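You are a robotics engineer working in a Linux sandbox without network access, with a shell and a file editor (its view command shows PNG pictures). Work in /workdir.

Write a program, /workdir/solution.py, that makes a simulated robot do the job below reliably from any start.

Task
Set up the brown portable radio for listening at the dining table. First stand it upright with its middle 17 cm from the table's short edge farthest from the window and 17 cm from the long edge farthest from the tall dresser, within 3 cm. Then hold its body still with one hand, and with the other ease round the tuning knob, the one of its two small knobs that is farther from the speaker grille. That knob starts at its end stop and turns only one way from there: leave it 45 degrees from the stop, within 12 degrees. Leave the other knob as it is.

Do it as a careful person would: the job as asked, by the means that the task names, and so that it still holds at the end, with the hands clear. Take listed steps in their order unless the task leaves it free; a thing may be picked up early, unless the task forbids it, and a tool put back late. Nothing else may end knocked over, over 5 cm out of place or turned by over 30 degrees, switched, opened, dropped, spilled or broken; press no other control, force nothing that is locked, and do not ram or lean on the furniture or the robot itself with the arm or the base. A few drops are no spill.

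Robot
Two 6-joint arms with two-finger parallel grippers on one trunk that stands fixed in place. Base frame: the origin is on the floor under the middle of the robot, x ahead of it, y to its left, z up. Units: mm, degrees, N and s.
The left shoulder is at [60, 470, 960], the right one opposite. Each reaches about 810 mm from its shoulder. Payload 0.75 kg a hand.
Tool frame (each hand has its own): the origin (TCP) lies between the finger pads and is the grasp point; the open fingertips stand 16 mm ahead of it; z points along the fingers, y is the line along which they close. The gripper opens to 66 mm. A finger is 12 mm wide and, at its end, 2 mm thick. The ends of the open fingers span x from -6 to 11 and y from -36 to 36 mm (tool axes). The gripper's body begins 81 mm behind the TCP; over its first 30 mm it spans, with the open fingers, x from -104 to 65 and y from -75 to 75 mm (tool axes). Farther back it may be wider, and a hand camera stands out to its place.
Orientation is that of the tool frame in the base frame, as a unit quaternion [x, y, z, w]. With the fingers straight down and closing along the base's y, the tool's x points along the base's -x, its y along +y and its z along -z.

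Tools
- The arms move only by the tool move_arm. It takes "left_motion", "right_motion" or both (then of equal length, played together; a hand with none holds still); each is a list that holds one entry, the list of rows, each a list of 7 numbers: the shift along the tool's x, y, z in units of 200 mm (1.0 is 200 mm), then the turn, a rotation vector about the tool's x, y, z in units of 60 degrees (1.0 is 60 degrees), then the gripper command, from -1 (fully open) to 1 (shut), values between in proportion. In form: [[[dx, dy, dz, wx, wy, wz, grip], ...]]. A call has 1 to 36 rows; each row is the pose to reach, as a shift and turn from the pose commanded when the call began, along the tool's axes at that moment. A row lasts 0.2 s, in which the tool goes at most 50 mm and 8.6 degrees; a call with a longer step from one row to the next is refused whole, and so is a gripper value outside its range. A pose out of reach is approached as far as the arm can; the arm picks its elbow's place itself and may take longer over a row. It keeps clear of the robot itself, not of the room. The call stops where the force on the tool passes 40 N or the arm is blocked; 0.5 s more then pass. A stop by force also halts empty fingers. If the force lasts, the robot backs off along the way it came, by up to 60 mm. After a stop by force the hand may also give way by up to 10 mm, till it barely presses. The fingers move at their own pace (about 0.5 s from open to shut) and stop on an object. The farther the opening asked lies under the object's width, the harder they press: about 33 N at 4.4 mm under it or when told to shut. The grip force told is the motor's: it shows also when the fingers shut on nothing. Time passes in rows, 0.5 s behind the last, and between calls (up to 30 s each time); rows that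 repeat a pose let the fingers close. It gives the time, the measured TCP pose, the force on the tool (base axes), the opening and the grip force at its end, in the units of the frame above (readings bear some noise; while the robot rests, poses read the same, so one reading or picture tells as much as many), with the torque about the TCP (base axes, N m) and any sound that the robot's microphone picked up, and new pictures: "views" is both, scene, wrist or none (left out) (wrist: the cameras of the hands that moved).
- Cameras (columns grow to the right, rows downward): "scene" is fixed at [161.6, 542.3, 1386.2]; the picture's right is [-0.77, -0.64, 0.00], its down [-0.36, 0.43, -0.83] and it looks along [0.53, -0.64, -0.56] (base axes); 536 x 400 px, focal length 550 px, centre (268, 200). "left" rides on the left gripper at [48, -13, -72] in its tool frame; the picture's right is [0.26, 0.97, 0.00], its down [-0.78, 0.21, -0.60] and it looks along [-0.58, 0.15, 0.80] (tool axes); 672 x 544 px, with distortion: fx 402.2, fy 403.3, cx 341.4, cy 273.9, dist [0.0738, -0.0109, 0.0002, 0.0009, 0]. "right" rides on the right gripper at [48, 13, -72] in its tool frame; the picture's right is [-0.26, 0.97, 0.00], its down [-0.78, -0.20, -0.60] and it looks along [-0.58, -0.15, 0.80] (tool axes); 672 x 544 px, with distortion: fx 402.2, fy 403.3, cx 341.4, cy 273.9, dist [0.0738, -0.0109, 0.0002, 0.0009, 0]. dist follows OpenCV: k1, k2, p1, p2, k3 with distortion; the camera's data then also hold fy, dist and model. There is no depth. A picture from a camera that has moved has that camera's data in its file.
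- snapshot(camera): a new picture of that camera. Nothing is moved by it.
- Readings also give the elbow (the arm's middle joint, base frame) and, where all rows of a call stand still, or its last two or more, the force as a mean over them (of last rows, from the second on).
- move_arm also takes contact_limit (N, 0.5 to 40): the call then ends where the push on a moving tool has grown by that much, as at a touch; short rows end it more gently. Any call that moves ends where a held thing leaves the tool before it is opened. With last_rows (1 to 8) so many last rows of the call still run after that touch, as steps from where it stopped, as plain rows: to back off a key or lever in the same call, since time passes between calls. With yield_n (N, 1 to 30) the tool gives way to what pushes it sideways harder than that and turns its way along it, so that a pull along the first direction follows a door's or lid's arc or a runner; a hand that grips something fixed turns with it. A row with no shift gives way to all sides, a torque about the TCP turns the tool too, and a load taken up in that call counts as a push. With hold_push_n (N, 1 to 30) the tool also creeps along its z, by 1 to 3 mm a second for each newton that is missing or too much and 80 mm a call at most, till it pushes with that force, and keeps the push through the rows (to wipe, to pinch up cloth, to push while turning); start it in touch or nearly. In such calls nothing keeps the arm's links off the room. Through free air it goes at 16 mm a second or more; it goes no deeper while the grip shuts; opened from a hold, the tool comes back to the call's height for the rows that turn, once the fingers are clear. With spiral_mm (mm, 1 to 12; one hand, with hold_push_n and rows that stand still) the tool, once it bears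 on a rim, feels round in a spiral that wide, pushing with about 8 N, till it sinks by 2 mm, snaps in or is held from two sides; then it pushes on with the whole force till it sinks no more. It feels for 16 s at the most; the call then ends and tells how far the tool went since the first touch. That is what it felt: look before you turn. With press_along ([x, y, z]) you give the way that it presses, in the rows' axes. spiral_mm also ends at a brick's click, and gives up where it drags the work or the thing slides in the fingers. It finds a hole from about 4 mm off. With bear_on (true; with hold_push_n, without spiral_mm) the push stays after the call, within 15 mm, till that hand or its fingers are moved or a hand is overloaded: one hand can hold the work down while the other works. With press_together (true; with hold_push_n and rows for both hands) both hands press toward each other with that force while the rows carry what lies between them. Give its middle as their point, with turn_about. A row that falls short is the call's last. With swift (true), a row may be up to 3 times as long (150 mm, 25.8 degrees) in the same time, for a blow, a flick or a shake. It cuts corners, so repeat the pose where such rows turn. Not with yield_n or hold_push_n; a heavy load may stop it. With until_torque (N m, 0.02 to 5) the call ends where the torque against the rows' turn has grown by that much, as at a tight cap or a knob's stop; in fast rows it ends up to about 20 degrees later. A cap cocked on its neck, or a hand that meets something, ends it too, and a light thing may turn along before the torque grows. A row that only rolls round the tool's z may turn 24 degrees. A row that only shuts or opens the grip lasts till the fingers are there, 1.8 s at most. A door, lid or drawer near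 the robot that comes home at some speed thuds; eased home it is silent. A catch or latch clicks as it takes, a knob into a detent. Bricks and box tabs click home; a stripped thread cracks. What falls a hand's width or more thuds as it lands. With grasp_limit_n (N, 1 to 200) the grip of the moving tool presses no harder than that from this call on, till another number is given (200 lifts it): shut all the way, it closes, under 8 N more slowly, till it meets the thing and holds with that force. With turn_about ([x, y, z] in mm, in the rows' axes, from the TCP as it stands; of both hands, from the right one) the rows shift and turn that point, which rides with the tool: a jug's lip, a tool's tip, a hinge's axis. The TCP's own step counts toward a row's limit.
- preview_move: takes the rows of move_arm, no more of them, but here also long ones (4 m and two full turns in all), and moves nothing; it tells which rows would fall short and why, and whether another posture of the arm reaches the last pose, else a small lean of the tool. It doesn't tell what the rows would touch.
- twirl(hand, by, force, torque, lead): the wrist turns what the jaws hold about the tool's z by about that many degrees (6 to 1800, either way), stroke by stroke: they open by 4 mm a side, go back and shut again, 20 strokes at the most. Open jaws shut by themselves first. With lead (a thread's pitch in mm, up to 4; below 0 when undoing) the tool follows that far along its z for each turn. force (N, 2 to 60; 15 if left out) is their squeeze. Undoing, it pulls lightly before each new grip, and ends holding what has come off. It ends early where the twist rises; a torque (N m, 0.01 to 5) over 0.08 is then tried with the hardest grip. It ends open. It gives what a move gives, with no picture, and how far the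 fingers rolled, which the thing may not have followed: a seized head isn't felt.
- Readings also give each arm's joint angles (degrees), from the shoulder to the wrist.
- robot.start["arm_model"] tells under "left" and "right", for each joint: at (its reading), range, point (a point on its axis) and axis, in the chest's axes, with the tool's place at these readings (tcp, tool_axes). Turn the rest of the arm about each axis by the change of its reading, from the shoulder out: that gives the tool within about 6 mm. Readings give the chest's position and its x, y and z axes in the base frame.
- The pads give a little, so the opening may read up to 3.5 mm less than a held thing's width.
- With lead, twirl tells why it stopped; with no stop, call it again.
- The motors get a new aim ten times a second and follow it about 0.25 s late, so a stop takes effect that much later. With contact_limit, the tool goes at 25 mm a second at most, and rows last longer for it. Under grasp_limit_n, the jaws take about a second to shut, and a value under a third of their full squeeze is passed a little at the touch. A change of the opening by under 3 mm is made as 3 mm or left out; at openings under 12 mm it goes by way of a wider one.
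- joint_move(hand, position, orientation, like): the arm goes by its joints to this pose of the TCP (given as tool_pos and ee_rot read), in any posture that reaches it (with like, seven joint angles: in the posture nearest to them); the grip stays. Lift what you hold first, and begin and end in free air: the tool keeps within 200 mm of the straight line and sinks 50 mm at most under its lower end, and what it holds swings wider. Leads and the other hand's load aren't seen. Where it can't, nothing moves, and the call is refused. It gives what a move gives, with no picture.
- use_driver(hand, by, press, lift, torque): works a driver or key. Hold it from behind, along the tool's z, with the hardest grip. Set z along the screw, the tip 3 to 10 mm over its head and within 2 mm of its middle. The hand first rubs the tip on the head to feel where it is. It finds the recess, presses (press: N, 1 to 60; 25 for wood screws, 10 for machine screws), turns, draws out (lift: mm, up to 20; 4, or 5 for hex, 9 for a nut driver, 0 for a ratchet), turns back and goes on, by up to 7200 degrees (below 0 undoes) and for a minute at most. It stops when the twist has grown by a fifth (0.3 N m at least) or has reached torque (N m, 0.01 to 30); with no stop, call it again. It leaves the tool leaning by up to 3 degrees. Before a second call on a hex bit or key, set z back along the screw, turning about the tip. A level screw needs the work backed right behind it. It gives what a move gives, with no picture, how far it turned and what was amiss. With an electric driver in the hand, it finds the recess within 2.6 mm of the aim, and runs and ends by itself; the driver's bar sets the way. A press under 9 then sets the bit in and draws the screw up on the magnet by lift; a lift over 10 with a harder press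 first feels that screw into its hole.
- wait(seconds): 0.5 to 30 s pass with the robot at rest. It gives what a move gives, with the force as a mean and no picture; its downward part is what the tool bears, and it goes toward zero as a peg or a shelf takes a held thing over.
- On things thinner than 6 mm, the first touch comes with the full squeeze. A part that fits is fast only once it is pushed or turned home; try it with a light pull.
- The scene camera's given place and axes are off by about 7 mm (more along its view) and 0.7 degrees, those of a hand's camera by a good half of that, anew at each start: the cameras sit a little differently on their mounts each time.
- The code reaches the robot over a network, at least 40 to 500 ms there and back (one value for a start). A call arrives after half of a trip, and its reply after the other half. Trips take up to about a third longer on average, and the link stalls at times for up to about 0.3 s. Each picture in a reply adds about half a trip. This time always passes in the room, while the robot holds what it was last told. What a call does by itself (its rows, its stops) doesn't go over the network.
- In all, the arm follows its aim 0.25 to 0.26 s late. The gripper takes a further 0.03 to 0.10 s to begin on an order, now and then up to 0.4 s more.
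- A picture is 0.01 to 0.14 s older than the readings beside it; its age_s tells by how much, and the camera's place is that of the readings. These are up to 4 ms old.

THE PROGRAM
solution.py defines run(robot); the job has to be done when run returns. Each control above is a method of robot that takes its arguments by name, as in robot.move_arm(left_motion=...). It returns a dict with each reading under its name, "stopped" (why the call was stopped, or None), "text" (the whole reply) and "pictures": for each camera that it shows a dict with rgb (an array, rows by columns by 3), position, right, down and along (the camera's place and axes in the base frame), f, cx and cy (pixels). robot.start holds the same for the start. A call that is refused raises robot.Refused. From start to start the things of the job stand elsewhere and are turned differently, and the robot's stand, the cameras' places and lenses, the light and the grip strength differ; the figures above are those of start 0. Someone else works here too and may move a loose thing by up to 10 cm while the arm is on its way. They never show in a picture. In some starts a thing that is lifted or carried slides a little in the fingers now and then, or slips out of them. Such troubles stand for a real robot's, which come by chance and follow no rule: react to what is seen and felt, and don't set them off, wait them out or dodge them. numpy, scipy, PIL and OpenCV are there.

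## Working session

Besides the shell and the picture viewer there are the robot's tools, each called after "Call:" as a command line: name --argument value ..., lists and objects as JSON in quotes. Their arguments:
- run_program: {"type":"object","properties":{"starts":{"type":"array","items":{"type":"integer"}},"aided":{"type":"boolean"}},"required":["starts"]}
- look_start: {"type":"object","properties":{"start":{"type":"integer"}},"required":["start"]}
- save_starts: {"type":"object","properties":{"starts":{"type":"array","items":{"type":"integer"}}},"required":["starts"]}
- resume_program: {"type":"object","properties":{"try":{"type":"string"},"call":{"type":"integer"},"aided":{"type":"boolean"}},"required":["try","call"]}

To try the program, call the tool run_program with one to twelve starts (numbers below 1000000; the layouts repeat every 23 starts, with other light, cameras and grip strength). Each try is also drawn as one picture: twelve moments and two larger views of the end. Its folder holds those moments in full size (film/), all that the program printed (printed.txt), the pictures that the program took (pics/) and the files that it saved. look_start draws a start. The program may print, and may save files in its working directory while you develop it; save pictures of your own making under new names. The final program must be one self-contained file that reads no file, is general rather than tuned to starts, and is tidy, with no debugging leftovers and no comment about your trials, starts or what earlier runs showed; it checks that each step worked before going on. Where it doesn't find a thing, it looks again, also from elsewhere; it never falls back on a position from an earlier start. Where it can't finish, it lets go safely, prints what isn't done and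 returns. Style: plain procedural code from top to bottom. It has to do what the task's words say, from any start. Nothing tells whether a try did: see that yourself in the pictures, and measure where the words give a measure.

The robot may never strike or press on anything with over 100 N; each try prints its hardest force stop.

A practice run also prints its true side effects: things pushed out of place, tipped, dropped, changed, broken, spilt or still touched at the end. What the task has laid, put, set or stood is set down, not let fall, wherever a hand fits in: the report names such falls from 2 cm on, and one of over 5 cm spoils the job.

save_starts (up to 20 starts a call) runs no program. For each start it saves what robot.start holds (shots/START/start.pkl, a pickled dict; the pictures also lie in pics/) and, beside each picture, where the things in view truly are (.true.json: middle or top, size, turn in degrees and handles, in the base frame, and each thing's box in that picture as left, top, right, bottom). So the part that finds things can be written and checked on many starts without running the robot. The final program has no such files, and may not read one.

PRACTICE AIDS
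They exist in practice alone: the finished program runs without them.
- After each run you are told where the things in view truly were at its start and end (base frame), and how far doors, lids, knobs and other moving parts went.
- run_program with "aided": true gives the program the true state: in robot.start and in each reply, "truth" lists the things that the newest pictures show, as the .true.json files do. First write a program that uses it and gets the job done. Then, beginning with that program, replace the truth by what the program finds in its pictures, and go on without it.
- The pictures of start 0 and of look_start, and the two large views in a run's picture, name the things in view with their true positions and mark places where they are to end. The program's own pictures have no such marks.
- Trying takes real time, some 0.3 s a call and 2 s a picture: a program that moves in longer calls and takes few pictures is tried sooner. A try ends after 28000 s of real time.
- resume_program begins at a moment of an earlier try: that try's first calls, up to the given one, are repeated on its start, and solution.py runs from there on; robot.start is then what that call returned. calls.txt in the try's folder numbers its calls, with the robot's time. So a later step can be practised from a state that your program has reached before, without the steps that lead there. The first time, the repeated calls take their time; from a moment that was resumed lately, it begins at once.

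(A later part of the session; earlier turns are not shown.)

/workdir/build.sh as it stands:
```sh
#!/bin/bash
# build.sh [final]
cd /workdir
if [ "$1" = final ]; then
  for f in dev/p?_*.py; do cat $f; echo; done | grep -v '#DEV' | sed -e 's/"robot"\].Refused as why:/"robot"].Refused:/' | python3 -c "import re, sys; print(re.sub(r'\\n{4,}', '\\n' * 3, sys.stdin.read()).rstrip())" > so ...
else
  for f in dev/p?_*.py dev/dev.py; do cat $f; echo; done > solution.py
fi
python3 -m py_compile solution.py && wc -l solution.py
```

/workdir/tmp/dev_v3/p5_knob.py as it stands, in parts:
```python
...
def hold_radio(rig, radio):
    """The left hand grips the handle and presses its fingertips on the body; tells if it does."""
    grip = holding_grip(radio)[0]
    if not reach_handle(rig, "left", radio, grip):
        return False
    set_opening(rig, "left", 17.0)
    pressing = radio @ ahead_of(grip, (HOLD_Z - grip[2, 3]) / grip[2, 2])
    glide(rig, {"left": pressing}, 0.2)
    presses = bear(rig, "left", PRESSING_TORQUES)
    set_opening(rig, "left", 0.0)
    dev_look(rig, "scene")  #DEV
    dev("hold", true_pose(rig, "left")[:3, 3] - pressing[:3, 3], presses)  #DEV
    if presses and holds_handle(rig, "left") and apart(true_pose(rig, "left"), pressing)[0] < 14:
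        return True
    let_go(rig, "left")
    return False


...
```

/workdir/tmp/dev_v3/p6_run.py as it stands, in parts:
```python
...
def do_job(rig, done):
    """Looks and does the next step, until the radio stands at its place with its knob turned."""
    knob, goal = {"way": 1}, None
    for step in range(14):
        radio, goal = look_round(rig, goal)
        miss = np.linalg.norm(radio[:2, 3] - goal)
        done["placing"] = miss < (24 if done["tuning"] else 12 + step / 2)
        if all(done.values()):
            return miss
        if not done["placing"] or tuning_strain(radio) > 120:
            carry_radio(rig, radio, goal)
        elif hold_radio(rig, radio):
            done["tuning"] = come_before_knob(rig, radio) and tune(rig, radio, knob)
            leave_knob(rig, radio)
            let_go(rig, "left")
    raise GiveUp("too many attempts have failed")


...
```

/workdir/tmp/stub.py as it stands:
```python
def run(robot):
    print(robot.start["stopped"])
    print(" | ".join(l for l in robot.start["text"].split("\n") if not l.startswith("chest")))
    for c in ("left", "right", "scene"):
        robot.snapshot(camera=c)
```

```bash
cd /workdir && sed -i 's/miss < (24 if done\["tuning"\] else 12 + step \/ 2)/miss < (21 if done["tuning"] else 14 + step \/ 2)/' dev/p6_run.py && sed -i 's/apart(true_pose(rig, "left"), pressing)\[0\] < 14/apart(true_pose(rig, "left"), pressing)[0] < 18/' dev/p5_knob.py && ./build.sh final && diff tmp/final_v3.py solution.py; grep -nE "dev|DEV|truth|open\(|pickle|STANDIN" solution.py; awk 'length>106' solution.py; python3 -m pyflakes solution.py 2>&1 | head
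```

```text
1191 solution.py
27c27,29
< HANDLE_Z, HANDLE_RADIUS, HANDLE_HALF = 183.0, 5.0, 68.0  # its straight part
---
> HANDLE_Z = 183.0
> HANDLE = (0.0, HANDLE_Z, 68.0, 5.0)  # a bar along y: x, z, half its straight length, and radius
> AERIAL = (34.8, 155.5, 100.0, 2.9)
49a52
> DISTANCE_DOUBT = (-11.0, 3.0)  # how far along its fingers a look at the handle may misplace a hand
272a276,280
> def bar_rims(bar, count, eye):
>     x, z, half, radius = bar
>     return rims(*segment((x, -half, z), (x, half, z), count, 0.02), radius, eye)
> 
> 
278c286
<     def add(points, along, outward, on_front, shows):
---
>     def add(points, along, outward, on_grey, shows):
280c288
<         parts.append((points[shows], along[shows], outward[shows], np.full(shows.sum(), on_front)))
---
>         parts.append((points[shows], along[shows], outward[shows], np.full(shows.sum(), on_grey)))
304,305c312
<     bar = segment((0, -HANDLE_HALF, HANDLE_Z), (0, HANDLE_HALF, HANDLE_Z), 14, 0.02)
<     points, along, normal = rims(*bar, HANDLE_RADIUS, eye)
---
>     points, along, normal = bar_rims(HANDLE, 14, eye)
310,311c317,329
< def follow_outline(view, camera, expected, spread, reaches):
<     """Refines a camera pose in the radio's frame; also counts the front's edges that agree."""
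---
> def top_outline(eye):
>     """The outline from close above, where the grey things are the handle and the folded aerial."""
>     points, along, outward, on_grey = radio_outline(eye)
>     parts = [(points, along, outward, np.zeros_like(on_grey))]
>     parts += [(*bar_rims(bar, 30, eye), np.full(60, True)) for bar in (HANDLE, AERIAL)]
>     points, along, outward, on_grey = (np.concatenate(part) for part in zip(*parts))
>     beside_handle = np.cross(unit((points - eye) * [1, 0, 1]), HANDLE_Z * Z - eye)[:, 1]
>     shows = np.abs(beside_handle) > 0.95 * HANDLE[3]
>     return points[shows], along[shows], outward[shows], on_grey[shows]
> 
> 
> def follow_outline(view, outline, camera, expected, spread, reaches):
>     """Refines a camera pose in the radio's frame; also counts the grey things' edges that agree."""
313c331
<         points, along, outward, on_front = radio_outline(camera[:3, 3])
---
>         points, along, outward, on_grey = outline(camera[:3, 3])
317c335
<         steps = np.where(on_front[:, None], 1.5 * steps[..., 0] + 0.2 * steps[..., 1],
---
>         steps = np.where(on_grey[:, None], 1.5 * steps[..., 0] + 0.2 * steps[..., 1],
321c339
<         weight = found * np.minimum(height / 0.2, 1) * np.where(on_front, 1, 0.5)
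---
>         weight = found * np.minimum(height / 0.2, 1) * np.where(on_grey, 1, 0.5)
324,325c342,343
<     agreeing = np.sum(found & on_front & (np.abs(miss) < 0.6 * reach))
<     return {"camera": camera, "edges": agreeing, "share": agreeing / max(np.sum(shows & on_front), 1)}
---
>     agreeing = np.sum(found & on_grey & (np.abs(miss) < 0.6 * reach))
>     return {"camera": camera, "edges": agreeing, "share": agreeing / max(np.sum(shows & on_grey), 1)}
364,365c382,384
<         fit = follow_outline(view, cameras[pick], level, [tilt_spread] * 2 + [30, 300, 300, 12],
<                              np.maximum(size * np.array([12, 12, 9, 6, 4, 3, 2, 1.3, 1.3]), 2.5))
---
>         reaches = np.maximum(size * np.array([12, 12, 9, 6, 4, 3, 2, 1.3, 1.3]), 2.5)
>         spread = [tilt_spread] * 2 + [30, 300, 300, 12]
>         fit = follow_outline(view, radio_outline, cameras[pick], level, spread, reaches)
390a410,427
> def refind_handle(view, radio):
>     """Looks for the handle and the aerial from close above, about where they are expected."""
>     expected = inverse(radio) @ view["camera"]
>     *outline, on_grey = top_outline(expected[:3, 3])
>     _, normal = edge_normals(view, expected, *outline)
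>     shifts = grid(np.arange(-30, 30.1), [0], np.arange(-20, 20.1))
>     cameras = shifted(expected, shifts)
>     pixels = project(view, cameras, outline[0])
>     cues = cv2.GaussianBlur(view["cues"], (0, 0), 2)
>     steps = sample(cues, pixels + 4 * normal) - sample(cues, pixels - 4 * normal)
>     steps = np.where(on_grey, steps[..., 0], 0.5 * np.linalg.norm(steps, axis=2))
>     scores = (np.tanh(steps / 0.3) * sample(view["free"], pixels)).sum(1)
>     camera = cameras[np.argmax(scores - np.square(shifts / 10).sum(1))]
>     fit = follow_outline(view, top_outline, camera, expected, [1] * 3 + [7] * 3, (12, 9, 6, 4, 4))
>     fit["sure"] = fit["edges"] >= 25 and fit["share"] > 0.45
>     return fit
> 
> 
402a440,444
> def rim_width(beyond, height):
>     """By how much the table's side seems to widen its top, seen from so far beyond the edge."""
>     return np.maximum(beyond, 0) * TABLE_RIM / (height + TABLE_RIM)
> 
> 
405,407c447
<     cell = 5.0
<     ticks = np.arange(-560, 400, cell)
<     plane = np.c_[grid(ticks, ticks), np.zeros(len(ticks) ** 2)]
---
>     ticks = np.arange(-560, 400, 5.0)
411,412c451
<         points = carry_points(frame, plane).reshape(len(ticks), len(ticks), 3)
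<         edges = np.zeros((2,) + points.shape[:2])
---
>         edges = np.zeros((2, len(ticks), len(ticks)))
413a453,455
>             eye = (inverse(frame) @ camera)[:3, 3]
>             plane = grid(*(ticks - rim_width(ticks - eye[:2, None], eye[2])), [0])
>             points = carry_points(frame, plane).reshape(len(ticks), len(ticks), 3)
426c468
<             best = (score[i, j], upright(points[i, j], yaw))
---
>             best = (score[i, j], upright(frame @ [ticks[i], ticks[j], 0, 1], yaw))
453c495
<                 rim = max(-eye @ inward, 0) * TABLE_RIM / (eye[2] + TABLE_RIM)
---
>                 rim = rim_width(-eye @ inward, eye[2])
665c707,710
<     send(rig, {hand: [rig["aims"][hand]] * 2})
---
>     standing_still = [0.0] * 6 + [1 - 2 * opening / WIDE_OPEN]
>     rig["now"] = rig["robot"].move_arm(**{hand + "_motion": [[standing_still] * 2]})
>     if rig["now"]["stopped"]:
>         note_aim(rig, hand, read_pose(rig, hand), free=False)
724a770,785
> def sight_handle(rig, hand, radio):
>     """Sets the hand right by a look at the handle from close above.
> 
>     That shows well how far to one side the fingers are, but only roughly how far off.
>     """
>     view, tool = take_view(rig, hand), true_pose(rig, hand)
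>     fit = refind_handle(view, radio)
>     _, aside, ahead = (inverse(tool) @ radio @ fit["camera"] @ inverse(view["mount"]))[:3, 3]
>     if fit["sure"]:
>         likely_way = tool[:3, 1] * [1, 1, 0.4]  # the hand's height is known best
>         shift = aside * likely_way / (likely_way @ tool[:3, 1])
>         ahead -= shift @ tool[:3, 2]
>         shift += (ahead - np.clip(ahead, *DISTANCE_DOUBT)) * tool[:3, 2]
>         rig["errors"][hand] = rig["errors"][hand][0], rig["errors"][hand][1] + shift
> 
> 
853d913
<     rig["opening"][hand] = HANDLE_OPENING
855,859c915,921
<     if (reach(rig, {hand: shifted(hover, 25 * Z)}, within=25) and reach(rig, {hand: hover}, 0.5, 4)
<             and not has_moved(rig, hand, radio)
<             and reach(rig, {hand: shifted(radio @ grip, 1.5 * Z)}, 0.3, 2.5, 3)
<             and not has_moved(rig, hand, radio)):
<         return True
---
>     if reach(rig, {hand: shifted(hover, 30 * Z)}, within=25):
>         sight_handle(rig, hand, radio)
>         rig["opening"][hand] = HANDLE_OPENING
>         if (reach(rig, {hand: hover}, 0.5, 4) and not has_moved(rig, hand, radio)
>                 and reach(rig, {hand: shifted(radio @ grip, 1.5 * Z)}, 0.3, 2.5, 3)
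>                 and not has_moved(rig, hand, radio)):
>             return True
867a930
>     bear(rig, hand, np.zeros(3))
979c1042
<     if presses and holds_handle(rig, "left") and apart(true_pose(rig, "left"), pressing)[0] < 14:
---
>     if presses and holds_handle(rig, "left") and apart(true_pose(rig, "left"), pressing)[0] < 18:
1102c1165
<         done["placing"] = miss < (24 if done["tuning"] else 12 + step / 2)
---
>         done["placing"] = miss < (21 if done["tuning"] else 14 + step / 2)
python3.13: No module named pyflakes
```

```bash
cd /workdir && cp solution.py tmp/final_v4.py && mkdir -p tmp/dev_v4 && cp dev/*.py tmp/dev_v4/ && grep -n -B3 "^# ------" solution.py | grep -vE "^[0-9]+-$|^--" | cut -c1-110
```

```text
68-    """The job cannot be carried on."""
71:# ---------------------------------------------------------------- geometry
138-    return np.linalg.norm(step[:3, 3]), np.linalg.norm(rotation_vector(step[:3, :3]))
141:# ---------------------------------------------------------------- pictures
217-    return pose(turned, camera[:3, 3] + step[3:])
220:# ---------------------------------------------------------------- the fingers in a hand's picture
261-    view["free"][cv2.dilate(hidden, np.ones((11, 11), np.uint8)) > 0] = 0
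264:# ---------------------------------------------------------------- finding the radio
425-    return fit
428:# ---------------------------------------------------------------- finding the table's corner
522-    return upright(middle(radio), bearing(radio[:3, 1]) - 90)
525:# ---------------------------------------------------------------- the arms
562-            + np.maximum(np.abs(roll) - 50, 0))
565:# ---------------------------------------------------------------- moving the arms
726-    return not cut_short(rig)
729:# ---------------------------------------------------------------- looking
783-        rig["errors"][hand] = rig["errors"][hand][0], rig["errors"][hand][1] + shift
786:# ---------------------------------------------------------------- surveying the table
876-    return seen is not None and seen[2, 2] < np.cos(np.radians(8))
879:# ---------------------------------------------------------------- taking the radio by its handle
933-    glide(rig, {hand: shifted(clear, [-30, 0, 60])})
936:# ---------------------------------------------------------------- carrying the radio
1011-    let_go(rig, hand)
1014:# ---------------------------------------------------------------- holding the radio
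1045-    return False
1048:# ---------------------------------------------------------------- turning the knob
1154-        swing_to(rig, "right", lookout_pose("right", LOOKOUTS[0]), 90)
1157:# ---------------------------------------------------------------- the job
```

Call:
run_program --starts '[430,431,432,433,434,435,436,437,438,439,440,441]'

```text
start 430: the program ran to its end; ended at 138 s after 92 calls; force stops 0; side effects: none; picture: runs/045_start430/film.png
truly, at the start (base frame, mm): radio middle [636.0, 170.0, 856.0], turned -90.0 degrees; dining table top [1096.0, 318.0, 760.0], turned -135.0 degrees; radio tuning knob middle [585.0, 72.0, 816.0], turned to 0.0 degrees (shut 0.0, open 270.0); radio volume knob middle [585.0, 118.0, 816.0], turned to 0.0 degrees (shut 0.0, open 270.0)
truly, at the end (base frame, mm): radio middle [498.0, 109.0, 856.0], turned -62.0 degrees; radio tuning knob middle [498.0, -2.0, 816.0], turned to 45.4 degrees (shut 0.0, open 270.0)
truly, parts that move: radio tuning knob turns from 0 (shut) to 270 (open) degrees: 0 at the start, 0 to 45.4 on the way, 45.4 at the end; radio volume knob turns from 0 (shut) to 270 (open) degrees: 0 at the start, 0 to 0 on the way, 0 at the end
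Done: the radio stands 9 mm from its place, with its tuning knob turned.

start 431: the program ran to its end; ended at 135 s after 88 calls; force stops 0; side effects: none; picture: runs/045_start431/film.png
truly, at the start (base frame, mm): radio middle [523.0, 28.0, 856.0], turned -90.0 degrees; dining table top [1131.0, 354.0, 760.0], turned -135.0 degrees; radio tuning knob middle [471.0, -71.0, 816.0], turned to 0.0 degrees (shut 0.0, open 270.0); radio volume knob middle [471.0, -24.0, 816.0], turned to 0.0 degrees (shut 0.0, open 270.0)
truly, at the end (base frame, mm): radio middle [527.0, 143.0, 856.0], turned -50.0 degrees; radio tuning knob middle [552.0, 34.0, 816.0], turned to 46.1 degrees (shut 0.0, open 270.0)
truly, parts that move: radio tuning knob turns from 0 (shut) to 270 (open) degrees: 0 at the start, 0 to 46.1 on the way, 46.1 at the end; radio volume knob turns from 0 (shut) to 270 (open) degrees: 0 at the start, 0 to 0 on the way, 0 at the end
Done: the radio stands 3 mm from its place, with its tuning knob turned.

start 432: the program ran to its end; ended at 141 s after 88 calls; force stops 0; side effects: none; picture: runs/045_start432/film.png
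truly, at the start (base frame, mm): radio middle [571.0, 215.0, 856.0], turned -90.0 degrees; dining table top [1096.0, 318.0, 760.0], turned -135.0 degrees; radio tuning knob middle [519.0, 116.0, 816.0], turned to 0.0 degrees (shut 0.0, open 270.0); radio volume knob middle [519.0, 163.0, 816.0], turned to 0.0 degrees (shut 0.0, open 270.0)
truly, at the end (base frame, mm): radio middle [490.0, 112.0, 856.0], turned -69.0 degrees; radio tuning knob middle [479.0, 1.0, 816.0], turned to 46.0 degrees (shut 0.0, open 270.0)
truly, parts that move: radio tuning knob turns from 0 (shut) to 270 (open) degrees: 0 at the start, 0 to 46 on the way, 46 at the end; radio volume knob turns from 0 (shut) to 270 (open) degrees: 0 at the start, 0 to 0 on the way, 0 at the end
Done: the radio stands 5 mm from its place, with its tuning knob turned.

start 433: the program ran to its end; ended at 128 s after 85 calls; force stops 0; side effects: none; picture: runs/045_start433/film.png
truly, at the start (base frame, mm): radio middle [384.0, 69.0, 856.0], turned -90.0 degrees; dining table top [1061.0, 283.0, 760.0], turned -135.0 degrees; radio tuning knob middle [333.0, -30.0, 816.0], turned to 0.0 degrees (shut 0.0, open 270.0); radio volume knob middle [333.0, 17.0, 816.0], turned to 0.0 degrees (shut 0.0, open 270.0)
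truly, at the end (base frame, mm): radio middle [466.0, 82.0, 856.0], turned -70.0 degrees; dining table top [1061.0, 283.0, 760.0], turned -135.0 degrees; radio tuning knob middle [452.0, -29.0, 816.0], turned to 46.7 degrees (shut 0.0, open 270.0)
truly, parts that move: radio tuning knob turns from 0 (shut) to 270 (open) degrees: 0 at the start, 0 to 46.7 on the way, 46.7 at the end; radio volume knob turns from 0 (shut) to 270 (open) degrees: 0 at the start, 0 to 0 on the way, 0 at the end
Done: the radio stands 14 mm from its place, with its tuning knob turned.

start 434: the program ran to its end; ended at 124 s after 83 calls; force stops 0; side effects: none; picture: runs/045_start434/film.png
truly, at the start (base frame, mm): radio middle [554.0, 153.0, 856.0], turned -90.0 degrees; dining table top [1096.0, 318.0, 760.0], turned -135.0 degrees; radio tuning knob middle [503.0, 55.0, 816.0], turned to 0.0 degrees (shut 0.0, open 270.0); radio volume knob middle [503.0, 101.0, 816.0], turned to 0.0 degrees (shut 0.0, open 270.0)
truly, at the end (base frame, mm): radio middle [498.0, 104.0, 856.0], turned -67.0 degrees; dining table top [1096.0, 318.0, 760.0], turned -135.0 degrees; radio tuning knob middle [489.0, -7.0, 816.0], turned to 46.0 degrees (shut 0.0, open 270.0)
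truly, parts that move: radio tuning knob turns from 0 (shut) to 270 (open) degrees: 0 at the start, 0 to 46 on the way, 46 at the end; radio volume knob turns from 0 (shut) to 270 (open) degrees: 0 at the start, 0 to 0 on the way, 0 at the end
Done: the radio stands 10 mm from its place, with its tuning knob turned.

start 435: the program ran to its end; ended at 151 s after 90 calls; force stops 0; side effects: none; picture: runs/045_start435/film.png
truly, at the start (base frame, mm): radio middle [503.0, 191.0, 856.0], turned -90.0 degrees; radio tuning knob middle [451.0, 92.0, 816.0], turned to 0.0 degrees (shut 0.0, open 270.0); radio volume knob middle [451.0, 139.0, 816.0], turned to 0.0 degrees (shut 0.0, open 270.0)
truly, at the end (base frame, mm): radio middle [454.0, 69.0, 856.0], turned -70.0 degrees; dining table top [1061.0, 283.0, 760.0], turned -135.0 degrees; radio tuning knob middle [440.0, -42.0, 816.0], turned to 45.1 degrees (shut 0.0, open 270.0)
truly, parts that move: radio tuning knob turns from 0 (shut) to 270 (open) degrees: 0 at the start, 0 to 45.1 on the way, 45.1 at the end; radio volume knob turns from 0 (shut) to 270 (open) degrees: 0 at the start, 0 to 0 on the way, 0 at the end
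Done: the radio stands 5 mm from its place, with its tuning knob turned.

start 436: the program ran to its end; ended at 126 s after 85 calls; force stops 0; side effects: none; picture: runs/045_start436/film.png
truly, at the start (base frame, mm): radio middle [568.0, 91.0, 856.0], turned -90.0 degrees; dining table top [1061.0, 283.0, 760.0], turned -135.0 degrees; radio tuning knob middle [517.0, -8.0, 816.0], turned to 0.0 degrees (shut 0.0, open 270.0); radio volume knob middle [517.0, 39.0, 816.0], turned to 0.0 degrees (shut 0.0, open 270.0)
truly, at the end (base frame, mm): radio middle [452.0, 74.0, 856.0], turned -66.0 degrees; radio tuning knob middle [445.0, -37.0, 816.0], turned to 43.7 degrees (shut 0.0, open 270.0)
truly, parts that move: radio tuning knob turns from 0 (shut) to 270 (open) degrees: 0 at the start, 0 to 43.7 on the way, 43.7 at the end; radio volume knob turns from 0 (shut) to 270 (open) degrees: 0 at the start, 0 to 0 on the way, 0 at the end
Done: the radio stands 2 mm from its place, with its tuning knob turned.

start 437: the program ran to its end; ended at 151 s after 96 calls; force stops 0; side effects: none; picture: runs/045_start437/film.png
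truly, at the start (base frame, mm): radio middle [600.0, 59.0, 856.0], turned -90.0 degrees; dining table top [1096.0, 318.0, 760.0], turned -135.0 degrees; radio tuning knob middle [548.0, -40.0, 816.0], turned to 0.0 degrees (shut 0.0, open 270.0); radio volume knob middle [548.0, 7.0, 816.0], turned to 0.0 degrees (shut 0.0, open 270.0)
truly, at the end (base frame, mm): radio middle [491.0, 111.0, 856.0], turned -35.0 degrees; dining table top [1096.0, 318.0, 760.0], turned -135.0 degrees; radio tuning knob middle [542.0, 12.0, 816.0], turned to 45.3 degrees (shut 0.0, open 270.0)
truly, parts that move: radio tuning knob turns from 0 (shut) to 270 (open) degrees: 0 at the start, 0 to 45.3 on the way, 45.3 at the end; radio volume knob turns from 0 (shut) to 270 (open) degrees: 0 at the start, 0 to 0 on the way, 0 at the end
Done: the radio stands 4 mm from its place, with its tuning knob turned.

start 438: the program ran to its end; ended at 160 s after 100 calls; force stops 0; side effects: none; picture: runs/045_start438/film.png
truly, at the start (base frame, mm): radio middle [523.0, -64.0, 856.0], turned -90.0 degrees; dining table top [1061.0, 283.0, 760.0], turned -135.0 degrees; radio tuning knob middle [472.0, -163.0, 816.0], turned to 0.0 degrees (shut 0.0, open 270.0); radio volume knob middle [472.0, -116.0, 816.0], turned to 0.0 degrees (shut 0.0, open 270.0)
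truly, at the end (base frame, mm): radio middle [458.0, 74.0, 856.0], turned -48.0 degrees; radio tuning knob middle [487.0, -33.0, 816.0], turned to 44.4 degrees (shut 0.0, open 270.0)
truly, parts that move: radio tuning knob turns from 0 (shut) to 270 (open) degrees: 0 at the start, 0 to 44.4 on the way, 44.4 at the end; radio volume knob turns from 0 (shut) to 270 (open) degrees: 0 at the start, 0 to 0 on the way, 0 at the end
Done: the radio stands 5 mm from its place, with its tuning knob turned.

start 439: the program ran to its end; ended at 170 s after 101 calls; force stops 0; side effects: none; picture: runs/045_start439/film.png
truly, at the start (base frame, mm): radio middle [600.0, -22.0, 856.0], turned -90.0 degrees; dining table top [1061.0, 283.0, 760.0], turned -135.0 degrees; radio tuning knob middle [548.0, -121.0, 816.0], turned to 0.0 degrees (shut 0.0, open 270.0); radio volume knob middle [548.0, -74.0, 816.0], turned to 0.0 degrees (shut 0.0, open 270.0)
truly, at the end (base frame, mm): radio middle [453.0, 76.0, 856.0], turned -44.0 degrees; radio tuning knob middle [489.0, -30.0, 816.0], turned to 44.3 degrees (shut 0.0, open 270.0)
truly, parts that move: radio tuning knob turns from 0 (shut) to 270 (open) degrees: 0 at the start, 0 to 44.3 on the way, 44.3 at the end; radio volume knob turns from 0 (shut) to 270 (open) degrees: 0 at the start, 0 to 0 on the way, 0 at the end
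Done: the radio stands 4 mm from its place, with its tuning knob turned.

start 440: the program ran to its end; ended at 183 s after 119 calls; force stops 0; side effects: none; picture: runs/045_start440/film.png
truly, at the start (base frame, mm): radio middle [477.0, 182.0, 856.0], turned -90.0 degrees; dining table top [1096.0, 318.0, 760.0], turned -135.0 degrees; radio tuning knob middle [426.0, 84.0, 816.0], turned to 0.0 degrees (shut 0.0, open 270.0); radio volume knob middle [426.0, 130.0, 816.0], turned to 0.0 degrees (shut 0.0, open 270.0)
truly, at the end (base frame, mm): radio middle [484.0, 109.0, 856.0], turned -72.0 degrees; dining table top [1096.0, 318.0, 760.0], turned -135.0 degrees; radio tuning knob middle [465.0, -1.0, 816.0], turned to 44.5 degrees (shut 0.0, open 270.0)
truly, parts that move: radio tuning knob turns from 0 (shut) to 270 (open) degrees: 0 at the start, 0 to 44.5 on the way, 44.5 at the end; radio volume knob turns from 0 (shut) to 270 (open) degrees: 0 at the start, 0 to 0 on the way, 0 at the end
Done: the radio stands 6 mm from its place, with its tuning knob turned.

start 441: the program ran to its end; ended at 145 s after 97 calls; force stops 0; side effects: none; picture: runs/045_start441/film.png
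truly, at the start (base frame, mm): radio middle [531.0, 116.0, 856.0], turned -90.0 degrees; dining table top [1061.0, 283.0, 760.0], turned -135.0 degrees; radio volume knob middle [480.0, 64.0, 816.0], turned to 0.0 degrees (shut 0.0, open 270.0)
truly, at the end (base frame, mm): radio middle [451.0, 79.0, 856.0], turned -64.0 degrees; dining table top [1061.0, 283.0, 760.0], turned -135.0 degrees; radio tuning knob middle [448.0, -32.0, 816.0], turned to 43.3 degrees (shut 0.0, open 270.0)
truly, parts that move: radio volume knob turns from 0 (shut) to 270 (open) degrees: 0 at the start, 0 to 0 on the way, 0 at the end; radio tuning knob turns from 0 (shut) to 270 (open) degrees: 0 at the start, 0 to 50 on the way, 43.3 at the end
Done: the radio stands 7 mm from its place, with its tuning knob turned.
```

Call:
run_program --starts '[442,443,444,445,446,447,448,449,450,451,452,475]'

```text
start 442: the program ran to its end; ended at 126 s after 84 calls; force stops 0; side effects: none; picture: runs/046_start442/film.png
truly, at the start (base frame, mm): radio middle [520.0, -13.0, 856.0], turned -90.0 degrees; dining table top [1061.0, 283.0, 760.0], turned -135.0 degrees; radio tuning knob middle [468.0, -112.0, 816.0], turned to 0.0 degrees (shut 0.0, open 270.0); radio volume knob middle [468.0, -65.0, 816.0], turned to 0.0 degrees (shut 0.0, open 270.0); cordless phone middle [729.0, -332.0, 773.0], turned -95.0 degrees
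truly, at the end (base frame, mm): radio middle [455.0, 79.0, 856.0], turned -61.0 degrees; dining table top [1061.0, 283.0, 760.0], turned -135.0 degrees; radio tuning knob middle [457.0, -32.0, 816.0], turned to 45.3 degrees (shut 0.0, open 270.0)
truly, parts that move: radio tuning knob turns from 0 (shut) to 270 (open) degrees: 0 at the start, 0 to 45.3 on the way, 45.3 at the end; radio volume knob turns from 0 (shut) to 270 (open) degrees: 0 at the start, 0 to 0 on the way, 0 at the end
Done: the radio stands 4 mm from its place, with its tuning knob turned.

start 443: the program ran to its end; ended at 199 s after 124 calls; force stops 0; side effects: none; picture: runs/046_start443/film.png
truly, at the start (base frame, mm): radio middle [455.0, 110.0, 856.0], turned -90.0 degrees; dining table top [1061.0, 212.0, 760.0], turned -135.0 degrees; radio tuning knob middle [404.0, 11.0, 816.0], turned to 0.0 degrees (shut 0.0, open 270.0); radio volume knob middle [404.0, 58.0, 816.0], turned to 0.0 degrees (shut 0.0, open 270.0)
truly, at the end (base frame, mm): radio middle [457.0, 0.0, 856.0], turned -68.0 degrees; radio tuning knob middle [446.0, -110.0, 816.0], turned to 44.7 degrees (shut 0.0, open 270.0); radio volume knob middle [429.0, -67.0, 816.0], turned to 0.0 degrees (shut 0.0, open 270.0)
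truly, parts that move: radio tuning knob turns from 0 (shut) to 270 (open) degrees: 0 at the start, 0 to 44.7 on the way, 44.7 at the end; radio volume knob turns from 0 (shut) to 270 (open) degrees: 0 at the start, 0 to 0 on the way, 0 at the end
Done: the radio stands 3 mm from its place, with its tuning knob turned.

start 444: the program ran to its end; ended at 156 s after 86 calls; force stops 0; side effects: none; picture: runs/046_start444/film.png
truly, at the start (base frame, mm): radio middle [455.0, -18.0, 856.0], turned -90.0 degrees; dining table top [1061.0, 283.0, 760.0], turned -135.0 degrees; radio tuning knob middle [404.0, -116.0, 816.0], turned to 0.0 degrees (shut 0.0, open 270.0); radio volume knob middle [404.0, -70.0, 816.0], turned to 0.0 degrees (shut 0.0, open 270.0)
truly, at the end (base frame, mm): radio middle [455.0, 74.0, 856.0], turned -53.0 degrees; dining table top [1061.0, 283.0, 760.0], turned -135.0 degrees; radio tuning knob middle [473.0, -36.0, 816.0], turned to 46.0 degrees (shut 0.0, open 270.0)
truly, parts that move: radio tuning knob turns from 0 (shut) to 270 (open) degrees: 0 at the start, 0 to 46 on the way, 46 at the end; radio volume knob turns from 0 (shut) to 270 (open) degrees: 0 at the start, 0 to 0 on the way, 0 at the end
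Done: the radio stands 2 mm from its place, with its tuning knob turned.

start 445: the program ran to its end; ended at 138 s after 91 calls; force stops 0; side effects: none; picture: runs/046_start445/film.png
truly, at the start (base frame, mm): radio middle [523.0, 237.0, 856.0], turned -90.0 degrees; dining table top [1096.0, 318.0, 760.0], turned -135.0 degrees; radio tuning knob middle [472.0, 138.0, 816.0], turned to 0.0 degrees (shut 0.0, open 270.0); radio volume knob middle [472.0, 185.0, 816.0], turned to 0.0 degrees (shut 0.0, open 270.0)
truly, at the end (base frame, mm): radio middle [488.0, 108.0, 856.0], turned -67.0 degrees; radio tuning knob middle [479.0, -3.0, 816.0], turned to 45.6 degrees (shut 0.0, open 270.0)
truly, parts that move: radio tuning knob turns from 0 (shut) to 270 (open) degrees: 0 at the start, 0 to 46.5 on the way, 45.6 at the end; radio volume knob turns from 0 (shut) to 270 (open) degrees: 0 at the start, 0 to 0 on the way, 0 at the end
Done: the radio stands 2 mm from its place, with its tuning knob turned.

start 446: the program ran to its end; ended at 186 s after 106 calls; force stops 0; side effects: none; picture: runs/046_start446/film.png
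truly, at the start (base frame, mm): radio middle [456.0, -1.0, 856.0], turned -90.0 degrees; dining table top [1131.0, 212.0, 760.0], turned -135.0 degrees; radio tuning knob middle [405.0, -100.0, 816.0], turned to 0.0 degrees (shut 0.0, open 270.0); radio volume knob middle [405.0, -53.0, 816.0], turned to 0.0 degrees (shut 0.0, open 270.0)
truly, at the end (base frame, mm): radio middle [522.0, 9.0, 856.0], turned -70.0 degrees; radio tuning knob middle [508.0, -101.0, 816.0], turned to 43.4 degrees (shut 0.0, open 270.0)
truly, parts that move: radio tuning knob turns from 0 (shut) to 270 (open) degrees: 0 at the start, 0 to 43.5 on the way, 43.4 at the end; radio volume knob turns from 0 (shut) to 270 (open) degrees: 0 at the start, 0 to 0 on the way, 0 at the end
Done: the radio stands 7 mm from its place, with its tuning knob turned.

start 447: the program ran to its end; ended at 184 s after 119 calls; force stops 0; side effects: none; picture: runs/046_start447/film.png
truly, at the start (base frame, mm): radio middle [600.0, 216.0, 856.0], turned -90.0 degrees; radio tuning knob middle [549.0, 118.0, 816.0], turned to 0.0 degrees (shut 0.0, open 270.0); radio volume knob middle [549.0, 164.0, 816.0], turned to 0.0 degrees (shut 0.0, open 270.0)
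truly, at the end (base frame, mm): radio middle [454.0, 74.0, 856.0], turned -63.0 degrees; radio tuning knob middle [452.0, -37.0, 816.0], turned to 44.6 degrees (shut 0.0, open 270.0)
truly, parts that move: radio tuning knob turns from 0 (shut) to 270 (open) degrees: 0 at the start, 0 to 44.6 on the way, 44.6 at the end; radio volume knob turns from 0 (shut) to 270 (open) degrees: 0 at the start, 0 to 0 on the way, 0 at the end
Done: the radio stands 3 mm from its place, with its tuning knob turned.

start 448: the program ran to its end; ended at 366 s after 225 calls; force stops 2, the hardest at 40 N; side effects: none; picture: runs/046_start448/film.png
truly, at the start (base frame, mm): radio middle [581.0, -3.0, 856.0], turned -90.0 degrees; dining table top [1096.0, 247.0, 760.0], turned -135.0 degrees; radio tuning knob middle [529.0, -102.0, 816.0], turned to 0.0 degrees (shut 0.0, open 270.0); radio volume knob middle [529.0, -55.0, 816.0], turned to 0.0 degrees (shut 0.0, open 270.0)
truly, at the end (base frame, mm): radio middle [500.0, 34.0, 856.0], turned -72.0 degrees; dining table top [1096.0, 247.0, 760.0], turned -135.0 degrees; radio tuning knob middle [481.0, -76.0, 816.0], turned to 44.2 degrees (shut 0.0, open 270.0)
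truly, parts that move: radio tuning knob turns from 0 (shut) to 270 (open) degrees: 0 at the start, 0 to 44.2 on the way, 44.2 at the end; radio volume knob turns from 0 (shut) to 270 (open) degrees: 0 at the start, 0 to 0 on the way, 0 at the end
Done: the radio stands 9 mm from its place, with its tuning knob turned.

start 449: the program ran to its end; ended at 148 s after 85 calls; force stops 0; side effects: none; picture: runs/046_start449/film.png
truly, at the start (base frame, mm): radio middle [537.0, -1.0, 856.0], turned -90.0 degrees; dining table top [1061.0, 142.0, 760.0], turned -135.0 degrees; radio tuning knob middle [485.0, -100.0, 816.0], turned to 0.0 degrees (shut 0.0, open 270.0); radio volume knob middle [485.0, -53.0, 816.0], turned to 0.0 degrees (shut 0.0, open 270.0)
truly, at the end (base frame, mm): radio middle [456.0, -71.0, 856.0], turned -76.0 degrees; dining table top [1061.0, 142.0, 760.0], turned -135.0 degrees; radio tuning knob middle [429.0, -179.0, 816.0], turned to 45.7 degrees (shut 0.0, open 270.0); radio volume knob middle [418.0, -133.0, 816.0], turned to 0.0 degrees (shut 0.0, open 270.0)
truly, parts that move: radio tuning knob turns from 0 (shut) to 270 (open) degrees: 0 at the start, 0 to 45.7 on the way, 45.7 at the end; radio volume knob turns from 0 (shut) to 270 (open) degrees: 0 at the start, 0 to 0 on the way, 0 at the end
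Done: the radio stands 4 mm from its place, with its tuning knob turned.

start 450: the program ran to its end; ended at 147 s after 91 calls; force stops 0; side effects: none; picture: runs/046_start450/film.png
truly, at the start (base frame, mm): radio middle [544.0, 23.0, 856.0], turned -90.0 degrees; dining table top [1061.0, 142.0, 760.0], turned -135.0 degrees; radio tuning knob middle [493.0, -75.0, 816.0], turned to 0.0 degrees (shut 0.0, open 270.0); radio volume knob middle [493.0, -29.0, 816.0], turned to 0.0 degrees (shut 0.0, open 270.0)
truly, at the end (base frame, mm): radio middle [456.0, -66.0, 856.0], turned -80.0 degrees; radio tuning knob middle [422.0, -172.0, 816.0], turned to 44.7 degrees (shut 0.0, open 270.0); radio volume knob middle [414.0, -126.0, 816.0], turned to 0.0 degrees (shut 0.0, open 270.0)
truly, parts that move: radio tuning knob turns from 0 (shut) to 270 (open) degrees: 0 at the start, 0 to 44.7 on the way, 44.7 at the end; radio volume knob turns from 0 (shut) to 270 (open) degrees: 0 at the start, 0 to 0 on the way, 0 at the end
Done: the radio stands 2 mm from its place, with its tuning knob turned.

start 451: the program ran to its end; ended at 148 s after 92 calls; force stops 0; side effects: none; picture: runs/046_start451/film.png
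truly, at the start (base frame, mm): radio middle [521.0, 199.0, 856.0], turned -90.0 degrees; dining table top [1061.0, 283.0, 760.0], turned -135.0 degrees; radio tuning knob middle [470.0, 101.0, 816.0], turned to 0.0 degrees (shut 0.0, open 270.0); radio volume knob middle [470.0, 147.0, 816.0], turned to 0.0 degrees (shut 0.0, open 270.0)
truly, at the end (base frame, mm): radio middle [455.0, 65.0, 856.0], turned -76.0 degrees; radio tuning knob middle [428.0, -43.0, 816.0], turned to 46.0 degrees (shut 0.0, open 270.0)
truly, parts that move: radio tuning knob turns from 0 (shut) to 270 (open) degrees: 0 at the start, 0 to 46 on the way, 46 at the end; radio volume knob turns from 0 (shut) to 270 (open) degrees: 0 at the start, 0 to 0 on the way, 0 at the end
Done: the radio stands 7 mm from its place, with its tuning knob turned.

start 452: the program ran to its end; ended at 267 s after 158 calls; force stops 0; side effects: none; picture: runs/046_start452/film.png
truly, at the start (base frame, mm): radio middle [567.0, 22.0, 856.0], turned -90.0 degrees; radio tuning knob middle [516.0, -77.0, 816.0], turned to 0.0 degrees (shut 0.0, open 270.0); radio volume knob middle [516.0, -30.0, 816.0], turned to 0.0 degrees (shut 0.0, open 270.0)
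truly, at the end (base frame, mm): radio middle [462.0, -127.0, 856.0], turned -55.0 degrees; radio tuning knob middle [477.0, -237.0, 816.0], turned to 45.2 degrees (shut 0.0, open 270.0); radio volume knob middle [450.0, -199.0, 816.0], turned to 0.0 degrees (shut 0.0, open 270.0)
truly, parts that move: radio tuning knob turns from 0 (shut) to 270 (open) degrees: 0 at the start, 0 to 45.2 on the way, 45.2 at the end; radio volume knob turns from 0 (shut) to 270 (open) degrees: 0 at the start, 0 to 0 on the way, 0 at the end
Done: the radio stands 11 mm from its place, with its tuning knob turned.

start 475: the program ran to its end; ended at 251 s after 140 calls; force stops 0; side effects: none; picture: runs/046_start475/film.png
truly, at the start (base frame, mm): radio middle [567.0, 22.0, 856.0], turned -90.0 degrees; radio tuning knob middle [516.0, -77.0, 816.0], turned to 0.0 degrees (shut 0.0, open 270.0); radio volume knob middle [516.0, -30.0, 816.0], turned to 0.0 degrees (shut 0.0, open 270.0)
truly, at the end (base frame, mm): radio middle [453.0, -128.0, 856.0], turned -59.0 degrees; radio tuning knob middle [460.0, -239.0, 816.0], turned to 47.2 degrees (shut 0.0, open 270.0); radio volume knob middle [436.0, -199.0, 816.0], turned to 0.0 degrees (shut 0.0, open 270.0)
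truly, parts that move: radio tuning knob turns from 0 (shut) to 270 (open) degrees: 0 at the start, 0 to 47.2 on the way, 47.2 at the end; radio volume knob turns from 0 (shut) to 270 (open) degrees: 0 at the start, 0 to 0 on the way, 0 at the end
Done: the radio stands 11 mm from its place, with its tuning knob turned.
```

View /workdir/runs/046_start448/film.png

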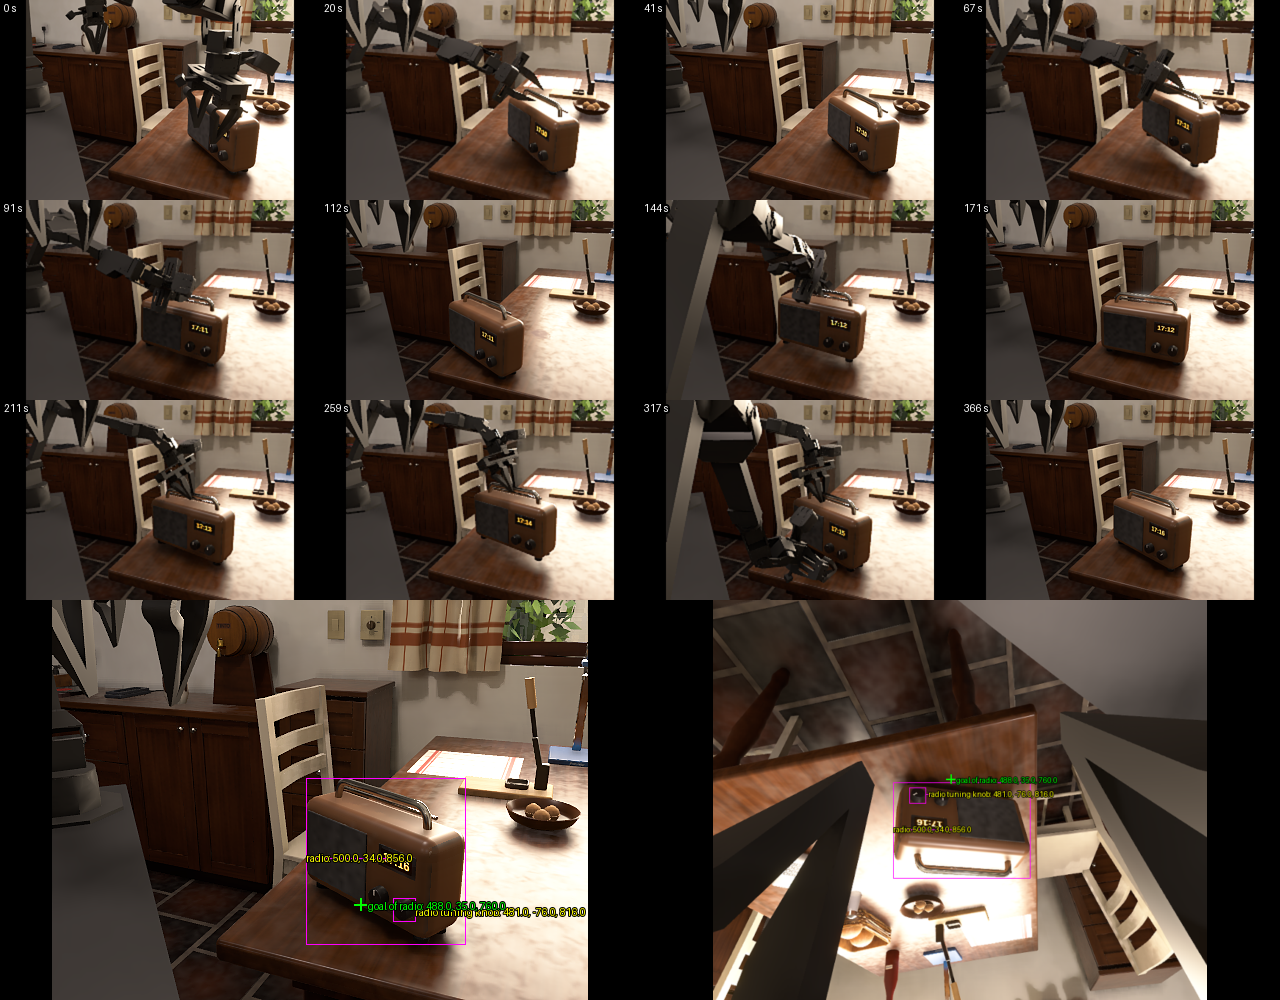

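```bash
cd /workdir && ls runs/046_start448 runs/046_start448/pics | head -150 | tr '\n' ' '; echo; cut -c1-190 runs/046_start448/calls.txt | head -30; grep -n -i "stop" runs/046_start448/calls.txt | cut -c1-300
```

```text
runs/046_start448: calls.txt film film.png pics printed.txt solution.py  runs/046_start448/pics: 000_left.json 000_left.png 000_right.json 000_right.png 000_scene.json 000_scene.png 001_left.json 001_left.png 002_right.json 002_right.png 006_scene.json 006_scene.png 007_left.json 007_left.png 008_right.json 008_right.png 011_left.json 011_left.png 013_left.json 013_left.png 016_right.json 016_right.png 030_scene.json 030_scene.png 031_left.json 031_left.png 032_right.json 032_right.png 035_left.json 035_left.png 037_left.json 037_left.png 040_right.json 040_right.png 042_right.json 042_right.png 051_right.json 051_right.png 053_right.json 053_right.png 056_right.json 056_right.png 058_right.json 058_right.png 061_right.json 061_right.png 086_scene.json 086_scene.png 087_left.json 087_left.png 088_right.json 088_right.png 091_right.json 091_right.png 093_right.json 093_right.png 095_left.json 095_left.png 098_left.json 098_left.png 106_left.json 106_left.png 108_left.json 108_left.png 111_left.json 111_left.png 113_left.json 113_left.png 114_scene.json 114_scene.png 129_scene.json 129_scene.png 130_left.json 130_left.png 131_right.json 131_right.png 133_left.json 133_left.png 136_left.json 136_left.png 138_right.json 138_right.png 140_right.json 140_right.png 148_right.json 148_right.png 150_right.json 150_right.png 153_right.json 153_right.png 174_scene.json 174_scene.png 175_left.json 175_left.png 176_right.json 176_right.png 178_left.json 178_left.png 180_left.json 180_left.png 182_right.json 182_right.png 186_right.json 186_right.png 194_right.json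 194_right.png 196_right.json 196_right.png 211_scene.json 211_scene.png 212_left.json 212_left.png 213_right.json 213_right.png 215_left.json 215_left.png 217_left.json 217_left.png 219_right.json 219_right.png 221_right.json 221_right.png 230_right.json 230_right.png 233_right.json 233_right.png 237_right.json 237_right.png 239_right.json 239_right.png 247_right.json 247_right.png 258_scene.json 258_scene.png 259_left.json 259_left.png 260_right.json 260_right.png 
1 0.1 s snapshot
2 0.5 s snapshot
3 3.1 s move_arm
4 7.0 s move_arm
5 7.2 s snapshot
6 7.5 s snapshot
7 7.8 s snapshot
8 14.3 s move_arm
9 14.4 s snapshot
10 17.8 s move_arm
11 17.9 s snapshot
12 19.8 s move_arm
13 20.0 s snapshot
14 22.6 s move_arm
15 24.1 s move_arm
16 25.6 s move_arm
17 27.0 s move_arm
18 28.5 s move_arm
19 30.0 s move_arm
20 31.1 s move_arm
21 33.5 s move_arm
22 35.4 s move_arm
23 41.0 s move_arm
24 41.2 s snapshot
25 41.5 s snapshot
26 41.8 s snapshot
27 48.0 s move_arm
28 48.2 s snapshot
29 51.4 s move_arm
30 51.5 s snapshot
```

```bash
cd /workdir && sed -n 30,135p runs/046_start448/calls.txt | tr '\n' ';' | sed 's/ s move_arm/m/g; s/ s snapshot/s/g'; ls runs/046_start448/film; sed -i 's/^\( *\)dev_top(rig, hand, radio, "grip", take_view(rig, hand))  #DEV/\1pass  #DEV/' dev/p4_place.py; ./build.sh
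```

```text
30 51.5s;31 53.4m;32 53.6s;33 56.4m;34 56.6s;35 58.1m;36 59.7m;37 61.4m;38 62.9m;39 64.4m;40 66.9m;41 67.0s;42 69.8m;43 70.0s;44 72.6m;45 72.8s;46 75.5m;47 75.7s;48 78.4m;49 78.5s;50 80.2m;51 81.7m;52 83.1m;53 84.6m;54 86.1m;55 87.6m;56 89.1m;57 90.5m;58 92.0m;59 93.3m;60 94.8m;61 96.2m;62 97.7m;63 99.2m;64 100.7m;65 102.2m;66 104.8m;67 106.9m;68 111.8m;69 112.1s;70 112.4s;71 112.7s;72 119.4m;73 119.6s;74 122.2m;75 122.4s;76 124.3m;77 124.5s;78 127.4m;79 127.6s;80 129.2m;81 130.7m;82 132.2m;83 133.7m;84 135.1m;85 137.6m;86 137.8s;87 140.6m;88 140.8s;89 143.6m;90 143.7s;91 146.5m;92 146.7s;93 147.8s;94 149.4m;95 150.9m;96 152.4m;97 153.8m;98 155.3m;99 156.8m;100 158.5m;101 160.0m;102 161.2m;103 163.7m;104 165.4m;105 171.3m;106 171.5s;107 171.7s;108 172.0s;109 177.7m;110 177.9s;111 180.7m;112 180.9s;113 182.7m;114 182.9s;115 185.8m;116 185.9s;117 187.4m;118 188.9m;119 190.3m;120 191.8m;121 193.3m;122 195.6m;123 195.8s;124 198.2m;125 198.4s;126 200.8m;127 201.0s;128 202.6m;129 204.1m;130 205.6m;131 207.0m;132 208.5m;133 210.0m;134 211.5m;135 212.9m;00_0s.png
01_20s.png
02_41s.png
03_67s.png
04_91s.png
05_112s.png
06_144s.png
07_171s.png
08_211s.png
09_259s.png
10_317s.png
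11_366s.png
1309 solution.py
```

Call:
run_program --starts '[448]' --aided true

```text
start 448: the program ran to its end; ended at 150 s after 89 calls; force stops 0; side effects: none; picture: runs/047_start448/film.png
truly, at the start (base frame, mm): radio middle [581.0, -3.0, 856.0], turned -90.0 degrees; dining table top [1096.0, 247.0, 760.0], turned -135.0 degrees; radio tuning knob middle [529.0, -102.0, 816.0], turned to 0.0 degrees (shut 0.0, open 270.0); radio volume knob middle [529.0, -55.0, 816.0], turned to 0.0 degrees (shut 0.0, open 270.0)
truly, at the end (base frame, mm): radio middle [482.0, 45.0, 856.0], turned -54.0 degrees; radio tuning knob middle [498.0, -66.0, 816.0], turned to 44.1 degrees (shut 0.0, open 270.0)
truly, parts that move: radio tuning knob turns from 0 (shut) to 270 (open) degrees: 0 at the start, 0 to 44.1 on the way, 44.1 at the end; radio volume knob turns from 0 (shut) to 270 (open) degrees: 0 at the start, 0 to 0 on the way, 0 at the end
Done: the radio stands 13 mm from its place, with its tuning knob turned.
```

```bash
cd /workdir && python3 - <<'E'
from PIL import Image
import numpy as np
d='runs/046_start448/pics/'
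n=['013_left','016_right','037_left','042_right','051_right','056_right','058_right','061_right','088_right']
I=[np.array(Image.open(d+k+'.png').convert('RGB')) for k in n]
Image.fromarray(np.vstack([np.hstack(I[i:i+3]) for i in (0,3,6)])).save('tmp/a.png')
E
cp tmp/stub.py solution.py
```

```text
(no output)
```

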